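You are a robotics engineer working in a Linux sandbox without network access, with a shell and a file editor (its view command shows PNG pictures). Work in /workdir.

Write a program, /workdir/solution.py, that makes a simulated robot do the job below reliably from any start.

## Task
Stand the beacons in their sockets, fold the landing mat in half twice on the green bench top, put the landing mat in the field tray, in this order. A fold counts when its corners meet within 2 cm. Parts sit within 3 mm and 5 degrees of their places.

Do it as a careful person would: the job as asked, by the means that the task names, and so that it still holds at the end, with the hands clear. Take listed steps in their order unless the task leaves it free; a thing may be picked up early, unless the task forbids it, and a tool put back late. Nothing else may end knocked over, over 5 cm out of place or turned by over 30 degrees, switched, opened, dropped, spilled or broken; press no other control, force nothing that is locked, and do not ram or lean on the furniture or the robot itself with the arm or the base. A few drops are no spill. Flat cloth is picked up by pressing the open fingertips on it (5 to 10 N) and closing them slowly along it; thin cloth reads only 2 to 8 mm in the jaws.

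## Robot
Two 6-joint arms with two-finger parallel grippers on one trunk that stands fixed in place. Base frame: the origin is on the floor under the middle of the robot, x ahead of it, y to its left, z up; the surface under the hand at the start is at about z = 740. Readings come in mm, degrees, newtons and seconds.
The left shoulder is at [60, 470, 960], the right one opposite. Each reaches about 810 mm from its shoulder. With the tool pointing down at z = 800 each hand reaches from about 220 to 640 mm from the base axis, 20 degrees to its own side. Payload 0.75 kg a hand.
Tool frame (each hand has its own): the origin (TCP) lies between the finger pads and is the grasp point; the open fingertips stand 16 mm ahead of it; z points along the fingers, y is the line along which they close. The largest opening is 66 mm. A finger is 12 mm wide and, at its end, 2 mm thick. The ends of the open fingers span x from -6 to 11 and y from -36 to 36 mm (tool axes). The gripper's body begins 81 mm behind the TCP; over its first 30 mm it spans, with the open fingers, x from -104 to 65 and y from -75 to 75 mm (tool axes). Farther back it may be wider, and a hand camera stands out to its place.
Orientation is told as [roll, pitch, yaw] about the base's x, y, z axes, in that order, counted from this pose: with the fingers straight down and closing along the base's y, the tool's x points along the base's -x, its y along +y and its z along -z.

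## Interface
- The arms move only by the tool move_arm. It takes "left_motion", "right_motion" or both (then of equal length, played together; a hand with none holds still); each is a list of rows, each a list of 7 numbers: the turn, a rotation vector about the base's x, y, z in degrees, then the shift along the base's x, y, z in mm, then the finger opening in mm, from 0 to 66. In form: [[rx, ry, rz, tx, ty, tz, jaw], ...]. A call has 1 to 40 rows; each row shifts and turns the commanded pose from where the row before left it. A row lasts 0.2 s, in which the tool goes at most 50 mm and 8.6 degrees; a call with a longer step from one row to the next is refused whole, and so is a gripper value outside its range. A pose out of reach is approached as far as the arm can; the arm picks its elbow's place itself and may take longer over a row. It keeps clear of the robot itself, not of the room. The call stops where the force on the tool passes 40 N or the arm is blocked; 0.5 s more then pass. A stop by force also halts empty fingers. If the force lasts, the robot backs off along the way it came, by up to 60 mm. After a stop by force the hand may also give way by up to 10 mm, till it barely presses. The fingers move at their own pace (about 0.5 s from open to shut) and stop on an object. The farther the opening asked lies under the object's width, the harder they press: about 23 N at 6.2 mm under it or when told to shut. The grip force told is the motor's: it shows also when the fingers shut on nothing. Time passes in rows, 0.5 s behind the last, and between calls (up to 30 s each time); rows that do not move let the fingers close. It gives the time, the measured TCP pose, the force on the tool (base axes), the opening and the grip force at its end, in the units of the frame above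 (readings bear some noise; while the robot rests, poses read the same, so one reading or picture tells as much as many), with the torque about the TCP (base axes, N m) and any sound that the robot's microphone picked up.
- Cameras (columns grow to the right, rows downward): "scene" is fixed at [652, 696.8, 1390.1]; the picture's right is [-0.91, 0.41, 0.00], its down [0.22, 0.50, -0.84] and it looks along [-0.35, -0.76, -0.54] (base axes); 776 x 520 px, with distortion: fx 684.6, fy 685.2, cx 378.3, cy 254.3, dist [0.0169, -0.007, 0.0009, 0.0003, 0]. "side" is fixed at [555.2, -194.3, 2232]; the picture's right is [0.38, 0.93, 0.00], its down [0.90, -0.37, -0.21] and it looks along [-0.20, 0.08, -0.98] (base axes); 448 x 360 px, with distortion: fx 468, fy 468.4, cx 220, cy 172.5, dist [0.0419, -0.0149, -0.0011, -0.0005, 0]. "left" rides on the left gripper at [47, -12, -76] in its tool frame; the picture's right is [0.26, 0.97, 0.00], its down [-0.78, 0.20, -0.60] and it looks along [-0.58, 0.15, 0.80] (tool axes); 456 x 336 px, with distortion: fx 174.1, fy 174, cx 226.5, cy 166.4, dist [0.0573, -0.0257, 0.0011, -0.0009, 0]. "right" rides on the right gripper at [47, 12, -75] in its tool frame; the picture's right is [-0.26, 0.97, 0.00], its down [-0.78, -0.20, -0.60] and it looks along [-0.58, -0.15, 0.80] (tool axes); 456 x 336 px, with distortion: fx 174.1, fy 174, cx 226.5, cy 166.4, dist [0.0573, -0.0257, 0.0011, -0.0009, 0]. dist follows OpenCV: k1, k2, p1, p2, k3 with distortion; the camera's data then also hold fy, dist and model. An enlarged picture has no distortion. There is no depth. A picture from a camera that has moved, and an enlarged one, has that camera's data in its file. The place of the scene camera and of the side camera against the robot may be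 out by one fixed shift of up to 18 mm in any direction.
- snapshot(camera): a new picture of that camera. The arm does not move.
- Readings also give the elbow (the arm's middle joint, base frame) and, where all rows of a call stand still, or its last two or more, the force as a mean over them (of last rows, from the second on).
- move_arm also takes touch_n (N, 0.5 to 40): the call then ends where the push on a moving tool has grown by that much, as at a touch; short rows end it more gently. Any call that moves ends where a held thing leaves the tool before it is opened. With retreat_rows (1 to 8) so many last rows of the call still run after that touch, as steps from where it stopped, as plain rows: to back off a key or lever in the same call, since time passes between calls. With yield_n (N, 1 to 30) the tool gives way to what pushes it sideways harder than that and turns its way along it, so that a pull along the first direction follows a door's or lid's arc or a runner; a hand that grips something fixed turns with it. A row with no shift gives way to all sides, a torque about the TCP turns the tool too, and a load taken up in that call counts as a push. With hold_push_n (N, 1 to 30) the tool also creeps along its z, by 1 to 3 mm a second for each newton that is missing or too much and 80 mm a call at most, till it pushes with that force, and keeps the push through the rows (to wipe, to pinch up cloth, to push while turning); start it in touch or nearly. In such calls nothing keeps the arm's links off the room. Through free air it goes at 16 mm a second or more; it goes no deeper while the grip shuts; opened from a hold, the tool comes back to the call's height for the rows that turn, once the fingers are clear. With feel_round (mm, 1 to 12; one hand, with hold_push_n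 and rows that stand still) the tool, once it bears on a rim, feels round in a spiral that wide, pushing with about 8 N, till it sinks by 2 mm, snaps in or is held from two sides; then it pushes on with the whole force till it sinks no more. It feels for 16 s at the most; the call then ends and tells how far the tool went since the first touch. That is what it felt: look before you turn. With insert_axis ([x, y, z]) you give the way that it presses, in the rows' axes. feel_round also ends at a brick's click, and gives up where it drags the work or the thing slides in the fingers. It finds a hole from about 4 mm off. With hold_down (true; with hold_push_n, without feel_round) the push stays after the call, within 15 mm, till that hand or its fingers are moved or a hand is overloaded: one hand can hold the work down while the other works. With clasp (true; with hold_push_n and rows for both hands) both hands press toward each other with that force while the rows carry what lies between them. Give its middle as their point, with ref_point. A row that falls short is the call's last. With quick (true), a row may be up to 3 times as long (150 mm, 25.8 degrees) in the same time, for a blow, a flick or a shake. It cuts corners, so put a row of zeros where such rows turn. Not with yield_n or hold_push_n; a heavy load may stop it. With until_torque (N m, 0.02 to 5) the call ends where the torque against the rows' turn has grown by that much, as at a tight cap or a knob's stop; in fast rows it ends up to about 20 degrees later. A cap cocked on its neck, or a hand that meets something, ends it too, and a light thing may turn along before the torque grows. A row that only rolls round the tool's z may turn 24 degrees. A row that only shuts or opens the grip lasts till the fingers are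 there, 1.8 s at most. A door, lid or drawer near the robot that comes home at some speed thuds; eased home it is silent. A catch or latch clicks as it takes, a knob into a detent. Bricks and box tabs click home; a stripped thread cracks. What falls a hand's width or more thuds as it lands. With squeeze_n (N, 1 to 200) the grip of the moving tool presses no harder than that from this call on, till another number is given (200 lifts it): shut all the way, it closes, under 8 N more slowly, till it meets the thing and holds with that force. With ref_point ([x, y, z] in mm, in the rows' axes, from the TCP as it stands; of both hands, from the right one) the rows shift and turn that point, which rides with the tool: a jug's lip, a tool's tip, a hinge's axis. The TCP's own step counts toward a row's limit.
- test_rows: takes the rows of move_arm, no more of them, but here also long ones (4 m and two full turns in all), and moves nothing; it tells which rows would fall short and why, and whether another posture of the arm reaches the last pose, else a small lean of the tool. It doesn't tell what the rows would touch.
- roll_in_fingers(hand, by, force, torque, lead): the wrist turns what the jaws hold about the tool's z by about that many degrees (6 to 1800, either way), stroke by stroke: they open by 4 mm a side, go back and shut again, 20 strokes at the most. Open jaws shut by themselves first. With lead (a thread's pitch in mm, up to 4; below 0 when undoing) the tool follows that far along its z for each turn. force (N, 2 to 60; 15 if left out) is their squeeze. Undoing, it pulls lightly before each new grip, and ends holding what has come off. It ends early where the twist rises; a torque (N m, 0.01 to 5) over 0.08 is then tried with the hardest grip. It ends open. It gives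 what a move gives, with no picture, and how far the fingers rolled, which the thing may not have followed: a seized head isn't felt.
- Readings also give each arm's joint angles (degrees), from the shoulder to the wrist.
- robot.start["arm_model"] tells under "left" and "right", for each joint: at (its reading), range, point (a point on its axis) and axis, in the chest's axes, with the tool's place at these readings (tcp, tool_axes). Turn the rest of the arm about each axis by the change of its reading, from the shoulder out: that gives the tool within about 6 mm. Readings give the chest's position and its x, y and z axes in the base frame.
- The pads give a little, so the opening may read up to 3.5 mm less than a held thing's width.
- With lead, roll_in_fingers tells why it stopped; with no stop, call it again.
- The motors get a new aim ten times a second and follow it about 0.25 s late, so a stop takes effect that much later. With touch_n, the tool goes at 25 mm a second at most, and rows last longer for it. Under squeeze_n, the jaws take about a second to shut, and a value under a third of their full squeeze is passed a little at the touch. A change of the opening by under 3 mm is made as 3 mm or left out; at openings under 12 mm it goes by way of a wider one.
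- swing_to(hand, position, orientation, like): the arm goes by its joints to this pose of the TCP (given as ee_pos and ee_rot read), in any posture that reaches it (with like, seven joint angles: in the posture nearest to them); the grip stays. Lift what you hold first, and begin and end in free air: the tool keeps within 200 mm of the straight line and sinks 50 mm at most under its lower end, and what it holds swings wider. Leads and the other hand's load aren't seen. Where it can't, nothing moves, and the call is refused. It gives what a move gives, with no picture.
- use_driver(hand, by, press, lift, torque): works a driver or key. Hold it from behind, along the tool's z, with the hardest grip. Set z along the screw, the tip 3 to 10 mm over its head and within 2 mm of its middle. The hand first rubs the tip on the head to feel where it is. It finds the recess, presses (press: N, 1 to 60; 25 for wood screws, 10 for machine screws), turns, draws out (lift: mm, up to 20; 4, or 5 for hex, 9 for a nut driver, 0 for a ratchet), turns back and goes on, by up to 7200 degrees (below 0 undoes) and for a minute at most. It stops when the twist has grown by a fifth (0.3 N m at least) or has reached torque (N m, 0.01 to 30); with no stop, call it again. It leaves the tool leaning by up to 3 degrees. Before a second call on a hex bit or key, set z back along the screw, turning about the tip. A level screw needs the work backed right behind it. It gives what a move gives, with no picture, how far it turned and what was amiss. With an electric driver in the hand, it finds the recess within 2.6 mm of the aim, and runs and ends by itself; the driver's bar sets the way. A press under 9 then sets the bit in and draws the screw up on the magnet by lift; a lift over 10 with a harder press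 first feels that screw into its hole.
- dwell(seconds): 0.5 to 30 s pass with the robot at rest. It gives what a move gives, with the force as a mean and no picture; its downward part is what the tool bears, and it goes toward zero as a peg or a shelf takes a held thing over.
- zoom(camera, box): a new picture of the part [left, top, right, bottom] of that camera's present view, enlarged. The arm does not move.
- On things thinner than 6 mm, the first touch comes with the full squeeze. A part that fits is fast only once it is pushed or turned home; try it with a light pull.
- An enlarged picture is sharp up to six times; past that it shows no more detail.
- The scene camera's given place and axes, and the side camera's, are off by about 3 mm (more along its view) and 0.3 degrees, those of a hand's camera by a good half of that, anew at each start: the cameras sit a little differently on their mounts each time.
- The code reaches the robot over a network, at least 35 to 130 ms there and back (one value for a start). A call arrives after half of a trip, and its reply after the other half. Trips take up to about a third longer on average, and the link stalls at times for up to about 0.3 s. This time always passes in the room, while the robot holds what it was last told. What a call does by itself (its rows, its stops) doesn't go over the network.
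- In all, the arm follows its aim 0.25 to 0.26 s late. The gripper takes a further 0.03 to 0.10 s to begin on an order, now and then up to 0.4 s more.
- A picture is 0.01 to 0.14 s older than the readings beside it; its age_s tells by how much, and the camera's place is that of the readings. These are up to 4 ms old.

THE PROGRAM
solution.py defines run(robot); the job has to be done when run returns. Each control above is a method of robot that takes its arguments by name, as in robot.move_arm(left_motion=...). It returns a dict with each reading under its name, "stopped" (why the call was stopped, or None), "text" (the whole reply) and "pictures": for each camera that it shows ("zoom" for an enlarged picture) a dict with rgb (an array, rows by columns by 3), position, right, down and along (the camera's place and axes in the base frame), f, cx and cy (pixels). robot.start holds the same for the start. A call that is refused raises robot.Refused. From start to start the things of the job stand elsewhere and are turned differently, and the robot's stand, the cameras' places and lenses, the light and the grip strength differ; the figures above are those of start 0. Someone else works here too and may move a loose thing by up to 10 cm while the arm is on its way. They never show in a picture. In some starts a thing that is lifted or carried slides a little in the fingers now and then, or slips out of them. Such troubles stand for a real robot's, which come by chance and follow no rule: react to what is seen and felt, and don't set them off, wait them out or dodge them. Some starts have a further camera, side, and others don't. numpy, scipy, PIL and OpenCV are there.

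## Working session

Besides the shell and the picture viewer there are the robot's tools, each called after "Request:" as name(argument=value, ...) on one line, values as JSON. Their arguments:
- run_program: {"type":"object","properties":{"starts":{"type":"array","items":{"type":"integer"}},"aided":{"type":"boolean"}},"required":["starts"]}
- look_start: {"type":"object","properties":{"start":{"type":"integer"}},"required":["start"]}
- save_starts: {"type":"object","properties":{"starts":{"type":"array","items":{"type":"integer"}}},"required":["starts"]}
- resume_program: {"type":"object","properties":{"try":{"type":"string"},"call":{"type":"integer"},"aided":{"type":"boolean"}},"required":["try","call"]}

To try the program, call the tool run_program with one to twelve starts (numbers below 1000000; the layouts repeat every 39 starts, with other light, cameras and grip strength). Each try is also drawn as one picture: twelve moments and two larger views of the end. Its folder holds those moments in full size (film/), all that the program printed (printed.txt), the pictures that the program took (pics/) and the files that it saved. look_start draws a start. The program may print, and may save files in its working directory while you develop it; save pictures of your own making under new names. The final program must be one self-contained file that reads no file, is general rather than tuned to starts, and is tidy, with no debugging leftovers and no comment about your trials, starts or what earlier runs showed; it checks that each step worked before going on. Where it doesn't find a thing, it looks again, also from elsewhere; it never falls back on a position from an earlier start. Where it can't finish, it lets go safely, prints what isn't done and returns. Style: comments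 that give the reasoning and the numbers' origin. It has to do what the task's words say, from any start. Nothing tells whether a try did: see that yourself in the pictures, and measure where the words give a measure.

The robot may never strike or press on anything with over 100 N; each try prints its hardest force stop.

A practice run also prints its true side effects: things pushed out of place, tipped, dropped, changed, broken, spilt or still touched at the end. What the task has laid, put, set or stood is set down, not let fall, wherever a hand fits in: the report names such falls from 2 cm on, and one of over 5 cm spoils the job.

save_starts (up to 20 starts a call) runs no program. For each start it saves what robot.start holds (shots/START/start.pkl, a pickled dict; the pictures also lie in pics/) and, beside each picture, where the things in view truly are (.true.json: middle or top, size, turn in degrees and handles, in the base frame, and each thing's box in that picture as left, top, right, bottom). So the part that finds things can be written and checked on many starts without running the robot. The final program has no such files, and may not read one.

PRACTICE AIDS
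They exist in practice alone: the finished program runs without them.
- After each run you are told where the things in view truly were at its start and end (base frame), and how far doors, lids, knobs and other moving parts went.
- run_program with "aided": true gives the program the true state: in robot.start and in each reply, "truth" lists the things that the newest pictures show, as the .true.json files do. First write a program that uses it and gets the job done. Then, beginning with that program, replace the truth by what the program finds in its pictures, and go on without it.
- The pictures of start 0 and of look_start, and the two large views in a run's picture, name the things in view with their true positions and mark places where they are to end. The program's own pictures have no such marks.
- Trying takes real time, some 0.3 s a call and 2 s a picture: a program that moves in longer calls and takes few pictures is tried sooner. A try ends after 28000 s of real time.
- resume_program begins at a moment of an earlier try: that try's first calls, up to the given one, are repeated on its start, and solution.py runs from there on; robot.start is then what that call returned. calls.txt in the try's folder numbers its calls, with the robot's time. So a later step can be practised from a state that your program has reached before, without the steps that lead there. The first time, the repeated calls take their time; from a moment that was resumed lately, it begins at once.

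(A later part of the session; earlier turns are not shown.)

View /workdir/view/a.png

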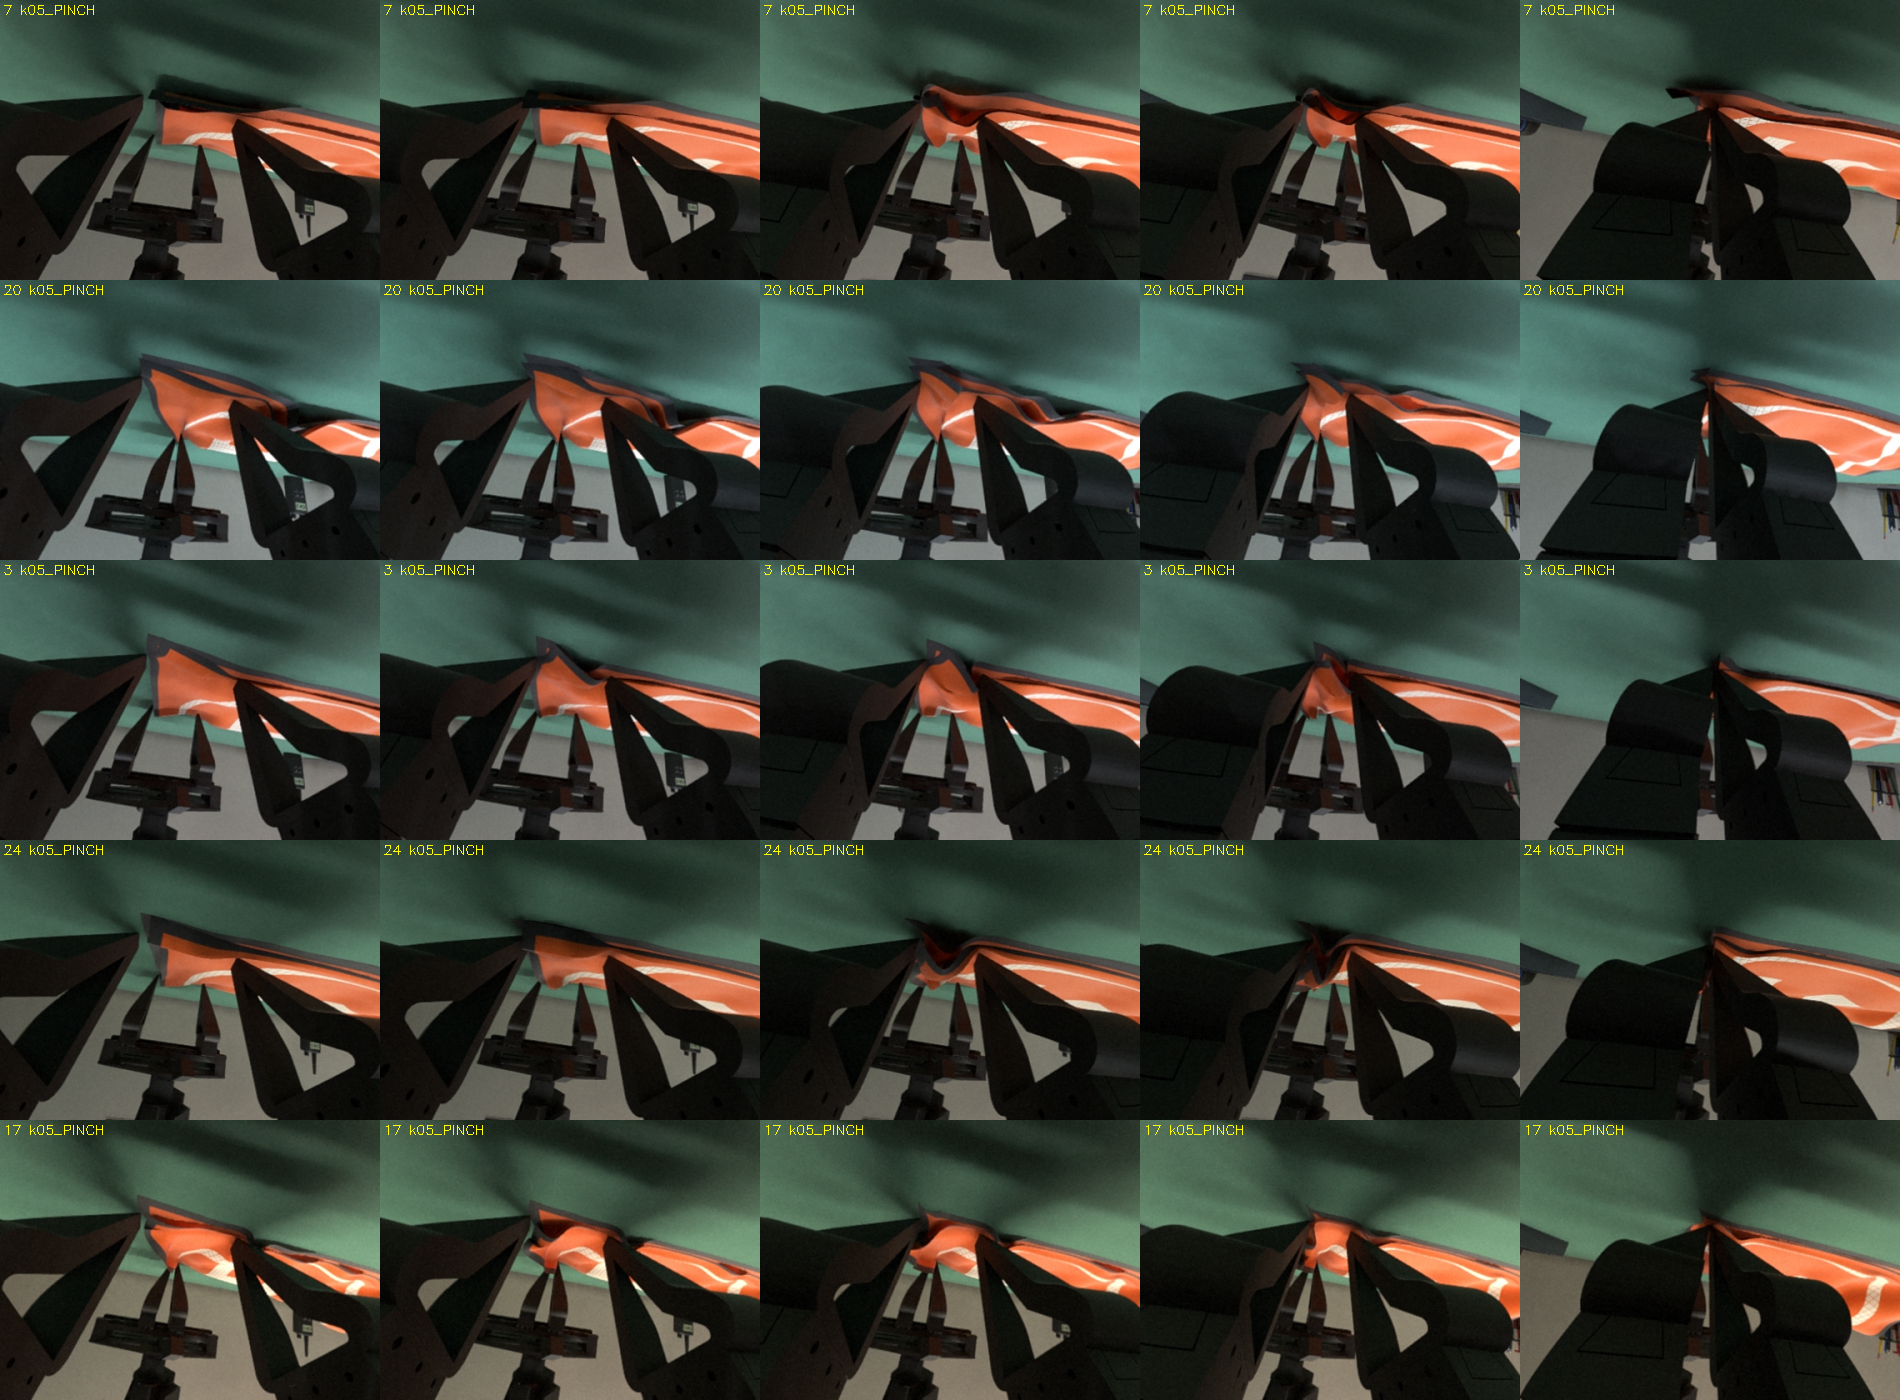

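```bash
cd /workdir && for s in 1 3 16 24 7 17 6 20 14 19 33; do echo "== s$s"; grep -hE "^(HALF|BEFORE |F1 |LIFT|DRAWN|AIM2 (True|False)|  rel B)" runs/043_start$s/log.txt | cut -c1-210 | awk '/^AIM2/{l=$0; next} /^  rel B/&&l{print l; l=""} {print}'; done; python3 dev/kv.py 4 470 1,2 runs/043_start{7,20,17,3,24,1}/k*_DRAWN.pkl
```

```text
== s1
HALF [[565, 245, 127], [562, -115, 119], [341, -110, 18], [347, 194, 11]] tips [[560, 232, 119], [561, -96, 127]] far 303 open 0.6
BEFORE [[355, 187, 15], [342, -106, 7], [331, -109, 18], [352, 200, 10]] tips [[351, 176, 7], [341, -86, 8]] far 309 open 0.39
F1 [[349, 189, 4], [339, -102, 1], [337, -111, 18], [350, 201, 5]] tips [[241, 616, 307], [241, -619, 311]] far 312 open 0.4
LIFT [[353, 164, 3], [345, -91, 21], [334, -102, 18], [350, 170, 4]] tips [[364, -85, 21], [466, -85, 17]] far 272 open 0.32
DRAWN [[347, 8, 4], [346, -194, 147], [335, -205, 148], [341, 5, 6]] tips [[368, -187, 140], [469, -172, 154]] far 253 open 0.24
AIM2 True [344, 4] true [[0, -3, 5], [-4, -9, 7]] held [[-20, -6, 1], [-31, -15, -5]]
  rel B [[4, 3, 2], [7, -12, 13], [-3, -21, 6], [-4, -9, 6]] tips [[28, -6, 12], [126, 5, 0]]
  rel B [[1, 5, 1], [4, 4, 8], [-7, -3, 20], [-5, -10, 2]]
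== s3
HALF [[561, 246, 120], [562, -110, 127], [308, -108, 10], [318, 226, 14]] tips [[560, 235, 120], [560, -98, 127]] far 334 open 0.69
BEFORE [[336, 216, 10], [318, -100, 6], [311, -108, 7], [325, 225, 7]] tips [[334, 203, 9], [322, -90, 7]] far 333 open 0.43
F1 [[331, 228, 1], [313, -103, 1], [309, -108, 0], [327, 229, 0]] tips [[241, 619, 306], [240, -613, 312]] far 337 open 0.45
LIFT [[326, 195, 2], [325, -86, 35], [318, -88, 22], [315, 183, 12]] tips [[337, -86, 25], [457, -85, 17]] far 271 open 0.36
DRAWN [[316, 43, 1], [327, -181, 141], [321, -188, 131], [305, 26, 8]] tips [[338, -182, 132], [459, -166, 154]] far 247 open 0.29
AIM2 True [307, 43] true [[11, -3, 0], [-2, -20, 8]] held [[-11, -1, 10], [-18, -2, 0]]
  rel B [[11, 4, 0], [17, -5, 18], [10, -7, 9], [1, -18, 11]] tips [[27, -4, 7], [145, -7, 14]]
  rel B [[11, 3, 0], [17, 4, 17], [10, -6, 16], [0, -19, 11]]
== s16
HALF [[558, 240, 128], [559, -110, 127], [338, -107, 12], [318, 230, 14]] tips [[559, 230, 118], [557, -98, 123]] far 337 open 0.65
BEFORE [[338, 218, 13], [322, -84, 15], [307, -101, 5], [337, 235, 3]] tips [[338, 208, 4], [318, -71, 7]] far 337 open 0.41
F1 [[342, 227, 9], [321, -92, 11], [309, -103, 2], [337, 236, 0]] tips [[239, 617, 307], [239, -617, 314]] far 340 open 0.43
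LIFT [[340, 201, 10], [330, -93, 31], [322, -93, 24], [331, 210, 2]] tips [[342, -89, 16], [449, -78, 16]] far 303 open 0.38
DRAWN [[330, 43, 9], [327, -182, 148], [318, -187, 142], [325, 55, 1]] tips [[341, -183, 137], [449, -161, 152]] far 279 open 0.29
AIM2 True [321, 39] true [[11, -3, 8], [3, 3, 0]] held [[-11, -4, 16], [-20, -3, 6]]
  rel B [[17, 5, 1], [19, -8, 20], [9, -6, 8], [2, 1, 0]] tips [[30, -4, 4], [143, -13, 22]]
  rel B [[17, 4, 1], [19, 14, 7], [7, -8, 4], [1, 0, 0]]
== s24
HALF [[562, 245, 128], [561, -116, 123], [308, -120, 0], [313, 221, 9]] tips [[559, 233, 120], [557, -98, 125]] far 341 open 0.7
BEFORE [[337, 212, 18], [315, -117, 9], [307, -122, 0], [330, 221, 2]] tips [[336, 200, 10], [315, -103, 10]] far 343 open 0.41
F1 [[335, 224, 9], [307, -117, 1], [304, -122, 0], [330, 221, 0]] tips [[241, 619, 305], [239, -614, 310]] far 343 open 0.43
LIFT [[326, 181, 8], [316, -98, 35], [320, -100, 22], [319, 175, 3]] tips [[339, -101, 24], [454, -90, 20]] far 275 open 0.35
DRAWN [[313, 21, 5], [319, -184, 167], [323, -191, 156], [304, 8, 1]] tips [[340, -185, 154], [455, -160, 153]] far 252 open 0.25
AIM2 True [304, 4] true [[4, 8, 8], [-2, -4, 6]] held [[-20, 5, 11], [-20, 3, -3]]
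  rel B [[-3, 5, 5], [4, -3, 23], [4, -5, 9], [-6, -7, 2]] tips [[23, -8, 11], [139, -14, 14]]
  rel B [[-2, 6, 5], [9, 25, 14], [6, -1, 18], [-7, -7, 2]]
== s7
HALF [[561, 244, 122], [563, -110, 131], [326, -120, 14], [327, 217, 17]] tips [[559, 230, 117], [561, -96, 126]] far 336 open 0.67
BEFORE [[343, 201, 13], [328, -107, 16], [319, -122, 16], [339, 217, 5]] tips [[341, 190, 8], [328, -93, 9]] far 339 open 0.42
F1 [[332, 207, 1], [329, -113, 1], [317, -123, 14], [340, 218, 5]] tips [[241, 616, 307], [237, -616, 312]] far 341 open 0.43
LIFT [[329, 174, 6], [354, -111, 7], [345, -137, 9], [326, 168, 7]] tips [[368, -103, 16], [467, -89, 20]] far 305 open 0.35
DRAWN [[322, 33, 1], [352, -197, 140], [449, -217, 79], [336, 38, 0]] tips [[371, -185, 146], [468, -158, 148]] far 290 open 0.28
AIM2 True [323, 37] true [[-6, -9, 1], [11, -8, 7]] held [[-15, -9, -11], [51, -72, -13]]
  rel B [[-11, -8, 1], [24, -20, 3], [86, -88, 31], [8, -8, 3]] tips [[37, -8, 10], [135, -4, 4]]
  rel B [[-10, -6, 0], [17, -14, 13], [80, -93, 23], [8, -8, 2]]
== s17
HALF [[562, 242, 128], [560, -116, 133], [320, -117, 1], [329, 225, 13]] tips [[560, 228, 120], [558, -97, 125]] far 341 open 0.66
BEFORE [[351, 214, 18], [330, -109, 21], [317, -118, 0], [347, 223, 0]] tips [[348, 203, 8], [328, -94, 9]] far 341 open 0.4
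F1 [[343, 218, 15], [321, -112, 2], [317, -118, 0], [349, 224, 1]] tips [[241, 617, 304], [239, -617, 309]] far 343 open 0.4
LIFT [[345, 182, 11], [359, -101, 27], [326, -102, 0], [349, 186, 1]] tips [[346, -88, 20], [455, -91, 18]] far 288 open 0.34
DRAWN [[325, 17, 6], [363, -200, 163], [415, -213, 64], [346, 33, 0]] tips [[347, -187, 146], [458, -176, 152]] far 262 open 0.27
AIM2 True [339, 21] true [[-20, -11, 10], [7, 5, 0]] held [[14, -12, 8], [-4, -53, -16]]
  rel B [[-18, -11, 17], [38, -19, 21], [27, -72, 33], [7, 5, 0]] tips [[25, -7, 11], [133, -13, 10]]
  rel B [[-18, -11, 17], [43, 0, 18], [22, -73, 25], [7, 5, 0]]
== s6
HALF [[561, 239, 124], [561, -116, 123], [317, -114, 0], [330, 206, 18]] tips [[558, 228, 118], [559, -97, 122]] far 321 open 0.64
BEFORE [[349, 203, 15], [315, -104, 12], [305, -112, 0], [344, 217, 5]] tips [[346, 192, 9], [314, -87, 6]] far 331 open 0.39
F1 [[343, 209, 10], [317, -109, 1], [305, -112, 0], [345, 217, 0]] tips [[240, 619, 305], [239, -614, 306]] far 331 open 0.41
LIFT [[369, 182, 10], [333, -91, 59], [316, -87, 35], [359, 179, 3]] tips [[335, -84, 15], [455, -89, 19]] far 271 open 0.31
DRAWN [[344, 25, 8], [330, -178, 192], [312, -185, 170], [332, 12, 7]] tips [[333, -189, 147], [451, -172, 153]] far 256 open 0.23
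AIM2 True [340, 7] true [[0, -1, 8], [-13, -17, 3]] held [[6, -4, 42], [-19, -3, 20]]
  rel B [[1, 8, 7], [33, -11, 49], [8, -9, 27], [-13, -11, 0]] tips [[28, -5, 8], [147, -16, 10]]
  rel B [[-2, 6, 7], [40, 37, 6], [7, 9, 6], [-13, -12, 1]]
== s20
HALF [[563, 238, 126], [557, -115, 119], [299, -108, 2], [328, 213, 30]] tips [[559, 232, 118], [558, -98, 125]] far 323 open 0.69
BEFORE [[350, 204, 16], [306, -112, 7], [301, -112, 0], [340, 213, 30]] tips [[346, 198, 7], [309, -91, 7]] far 329 open 0.39
F1 [[348, 211, 11], [310, -114, 1], [302, -113, 0], [342, 218, 25]] tips [[242, 616, 304], [241, -617, 313]] far 334 open 0.42
LIFT [[365, 177, 14], [320, -98, 10], [326, -106, 0], [356, 176, 29]] tips [[338, -88, 19], [450, -91, 19]] far 285 open 0.35
DRAWN [[341, 25, 10], [319, -203, 137], [420, -193, 64], [329, 28, 19]] tips [[334, -185, 136], [451, -174, 153]] far 242 open 0.28
AIM2 True [338, 24] true [[1, -6, 12], [-10, -4, 18]] held [[-19, -8, -8], [18, -70, -21]]
  rel B [[-3, -4, 9], [7, -16, 6], [41, -83, 13], [-17, -3, 8]] tips [[26, -7, 11], [136, -8, 11]]
  rel B [[-7, -5, 9], [1, -9, 16], [27, -84, 9], [-18, -3, 6]]
== s14
HALF [[559, 240, 129], [560, -115, 124], [300, -121, 11], [303, 222, 4]] tips [[560, 233, 119], [558, -100, 124]] far 343 open 0.72
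BEFORE [[318, 208, 19], [316, -110, 12], [311, -120, 10], [313, 219, 2]] tips [[319, 199, 9], [316, -94, 10]] far 339 open 0.42
F1 [[308, 212, 7], [312, -115, 1], [309, -121, 0], [314, 220, 0]] tips [[241, 617, 304], [242, -616, 311]] far 340 open 0.44
LIFT [[315, 177, 6], [312, -92, 40], [317, -95, 40], [310, 170, 0]] tips [[340, -90, 21], [459, -85, 20]] far 267 open 0.34
DRAWN [[323, 17, 1], [318, -185, 185], [324, -188, 185], [296, -4, 0]] tips [[346, -189, 170], [466, -166, 151]] far 262 open 0.25
AIM2 True [291, -23] true [[32, 28, 1], [4, 4, 1]] held [[-27, -2, 21], [-22, -4, 19]]
  rel B [[29, 34, 1], [1, -7, 32], [6, -10, 31], [4, 6, 1]] tips [[27, -5, 11], [142, 10, 11]]
  rel B [[30, 34, 1], [-5, 14, 1], [-1, 14, 10], [4, 5, 0]]
== s19
HALF [[560, 240, 127], [554, -111, 142], [302, -111, 0], [320, 223, 14]] tips [[559, 231, 117], [556, -97, 124]] far 334 open 0.69
BEFORE [[340, 203, 15], [303, -106, 30], [291, -117, 0], [335, 220, 2]] tips [[338, 193, 4], [305, -97, 8]] far 339 open 0.43
F1 [[333, 210, 11], [289, -109, 10], [291, -117, 0], [334, 220, 1]] tips [[240, 618, 305], [239, -615, 310]] far 339 open 0.44
LIFT [[335, 176, 11], [303, -88, 36], [308, -94, 0], [327, 175, 4]] tips [[326, -89, 16], [440, -96, 18]] far 269 open 0.34
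DRAWN [[324, 30, 5], [299, -181, 161], [387, -200, 67], [321, 29, 0]] tips [[321, -186, 145], [438, -177, 155]] far 248 open 0.28
AIM2 True [317, 16] true [[5, 10, 5], [4, 6, 1]] held [[-25, 6, 16], [-8, -30, -26]]
  rel B [[6, 13, 6], [3, -1, 24], [21, -57, 16], [3, 6, 2]] tips [[26, -7, 6], [140, -10, 11]]
  rel B [[5, 12, 5], [4, 20, 3], [6, -7, 15], [3, 6, 0]]
== s33
HALF [[560, 240, 126], [558, -113, 135], [318, -114, 0], [343, 196, 16]] tips [[559, 230, 120], [561, -98, 130]] far 311 open 0.61
BEFORE [[362, 194, 15], [323, -109, 16], [318, -117, 0], [353, 197, 17]] tips [[361, 188, 9], [325, -94, 7]] far 316 open 0.35
F1 [[364, 198, 2], [363, -126, 2], [318, -118, 0], [347, 198, 9]] tips [[243, 616, 309], [241, -616, 313]] far 318 open 0.39
LIFT [[374, 165, 6], [374, -145, 27], [331, -95, 39], [356, 163, 11]] tips [[368, -89, 20], [463, -105, 17]] far 261 open 0.34
DRAWN [[354, 18, 7], [377, -225, 166], [330, -184, 158], [336, 14, 7]] tips [[367, -184, 137], [464, -187, 153]] far 249 open 0.26
AIM2 True [351, 16] true [[8, -1, 7], [-18, -11, 13]] held [[20, 60, -25], [-38, -4, 15]]
  rel B [[14, -1, 5], [36, 38, 6], [-10, -9, 22], [-21, -10, 7]] tips [[28, -5, 6], [124, -5, 10]]
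  rel B [[13, -1, 6], [35, 38, 7], [-7, 8, 23], [-21, -10, 7]]
```

View /workdir/view/a.png

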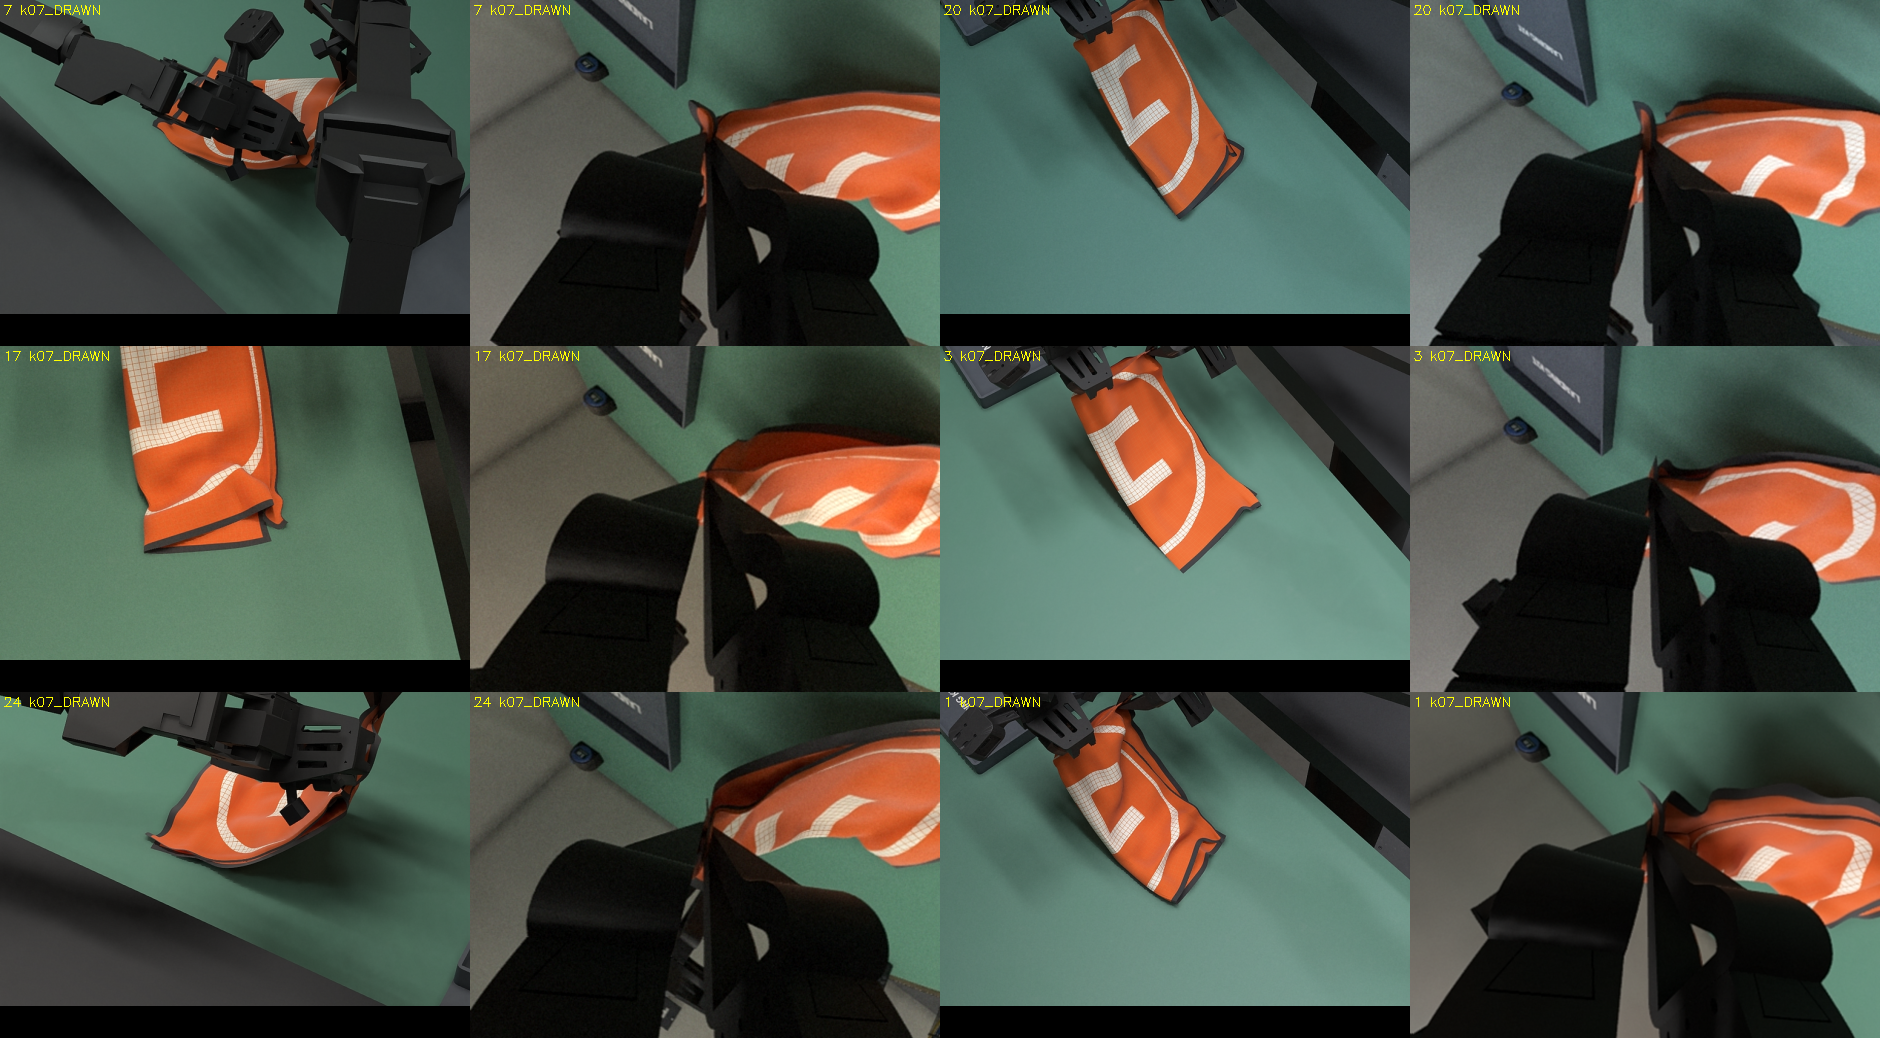

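```bash
cd /workdir && python3 dev/kv.py 6 315 p0 runs/043_start{1,3,6,14,16,19,24,33}/k*_{F2,L1,IN}.pkl; cat src/25_mat.py; grep -n "class Plan" -A48 src/20_vision.py
```

```text
# ---------------------------------------------------------------- the mat in a plan

MAT = 360.0      # the mat's side and the width of its dark hem, measured in enlarged pictures
HEM = 8.0


class Corner(NamedTuple):
    """A corner of the mat's outline: its tip and the directions of its two edges. Seen from the
    tip, `port` is the edge on the left."""
    tip: np.ndarray
    port: np.ndarray
    starboard: np.ndarray

    @property
    def inward(self):
        return unit(self.port + self.starboard)


class Mat:
    """The mat's outline in a plan: the largest orange patch with its print and its hem."""

    def __init__(self, plan):
        self.plan = plan
        self.outline = None
        count, labels, stats, _ = cv2.connectedComponentsWithStats(
            morph(morph(plan.masks[ORANGE], cv2.MORPH_OPEN, 1), cv2.MORPH_CLOSE, 12).astype(np.uint8))
        if count < 2 or stats[1:, cv2.CC_STAT_AREA].max() < 2000:
            return
        cloth = labels == 1 + stats[1:, cv2.CC_STAT_AREA].argmax()
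        # At a square corner the hem reaches 1.4 times its width beyond the orange.
        hem = morph(cloth, cv2.MORPH_DILATE, int(1.5 * HEM) + 2) & ~plan.masks[GREEN] & ~plan.masks[AMBER] & plan.known
        rim = max(cv2.findContours(morph(cloth | hem, cv2.MORPH_OPEN, 1).astype(np.uint8), cv2.RETR_EXTERNAL,
                                   cv2.CHAIN_APPROX_NONE)[0], key=cv2.contourArea)
        if cv2.contourArea(rim, True) < 0:
            rim = rim[::-1]
        self.mask = cv2.fillPoly(np.zeros(cloth.shape, np.uint8), [rim], 1) > 0
        self.outline = rim[:, 0] + plan.low     # counterclockwise
        self.area = float(self.mask.sum())
        self.middle = np.argwhere(self.mask).mean(0)[::-1] + plan.low
        self.whole = not (morph(self.mask, cv2.MORPH_DILATE, 4) & ~plan.known).any()

    def corners(self):
        """The four corners of the largest quadrilateral in the outline, counterclockwise."""
        hull = np.sort(cv2.convexHull(self.outline.astype(np.float32), returnPoints=False)[:, 0])
        points = self.outline[hull]
        best, picked = -1.0, None
        for i in range(len(points)):
            for j in range(i + 2, len(points)):
                height = (points - points[i]) @ left_of(points[j] - points[i])
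                if np.ptp(height) > best:
                    best, picked = np.ptp(height), (i, j, height.argmin(), height.argmax())
        return [self.corner_at(hull[k]) for k in sorted(picked)]

    def corner_at(self, index):
        n = len(self.outline)
        tip = self.outline[index]
        edges = []
        for sense in (-1, 1):
            run = self.outline[(index + sense * np.arange(1, 70)) % n]
            run = run[(norm(run - tip) > 6) & (norm(run - tip) < 50)]
            edges.append(unit(run.mean(0) - tip) if len(run) else unit(self.middle - tip))
        return Corner(tip.astype(float), *edges)
227:class Plan:
228-    """The bench seen from straight above at 1 mm a pixel, pieced together from views; the first
229-    view that shows a place paints it."""
230-
231-    def __init__(self, views, low, high, z=BENCH + 1):
232-        self.low = np.floor(low)
233-        x, y = np.meshgrid(*(np.arange(a, b) for a, b in zip(self.low, high)))
234-        points = np.dstack([x, y, np.full(x.shape, z)])
235-        self.rgb, self.known = np.zeros(points.shape, np.float32), np.zeros(x.shape, bool)
236-        for view in views:
237-            uv = view.project(points)
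238-            new = view.inside(uv) & (view.sample(view.blind, uv) == 0) & ~self.known
239-            self.rgb[new] = view.sample(view.smooth, uv)[new]
240-            self.known |= new
241-        self.masks = [mask & self.known for mask in colour_masks(self.rgb)]
242-
243-    def at(self, image, xy):
244-        return View.sample(image, np.asarray(xy) - self.low)
245-
246-
247-def disc(radius):
248-    return cv2.getStructuringElement(cv2.MORPH_ELLIPSE, (2 * radius + 1, 2 * radius + 1))
249-
250-
251-def morph(mask, operation, radius):
252-    return cv2.morphologyEx(mask.astype(np.uint8), operation, disc(radius)) > 0
```

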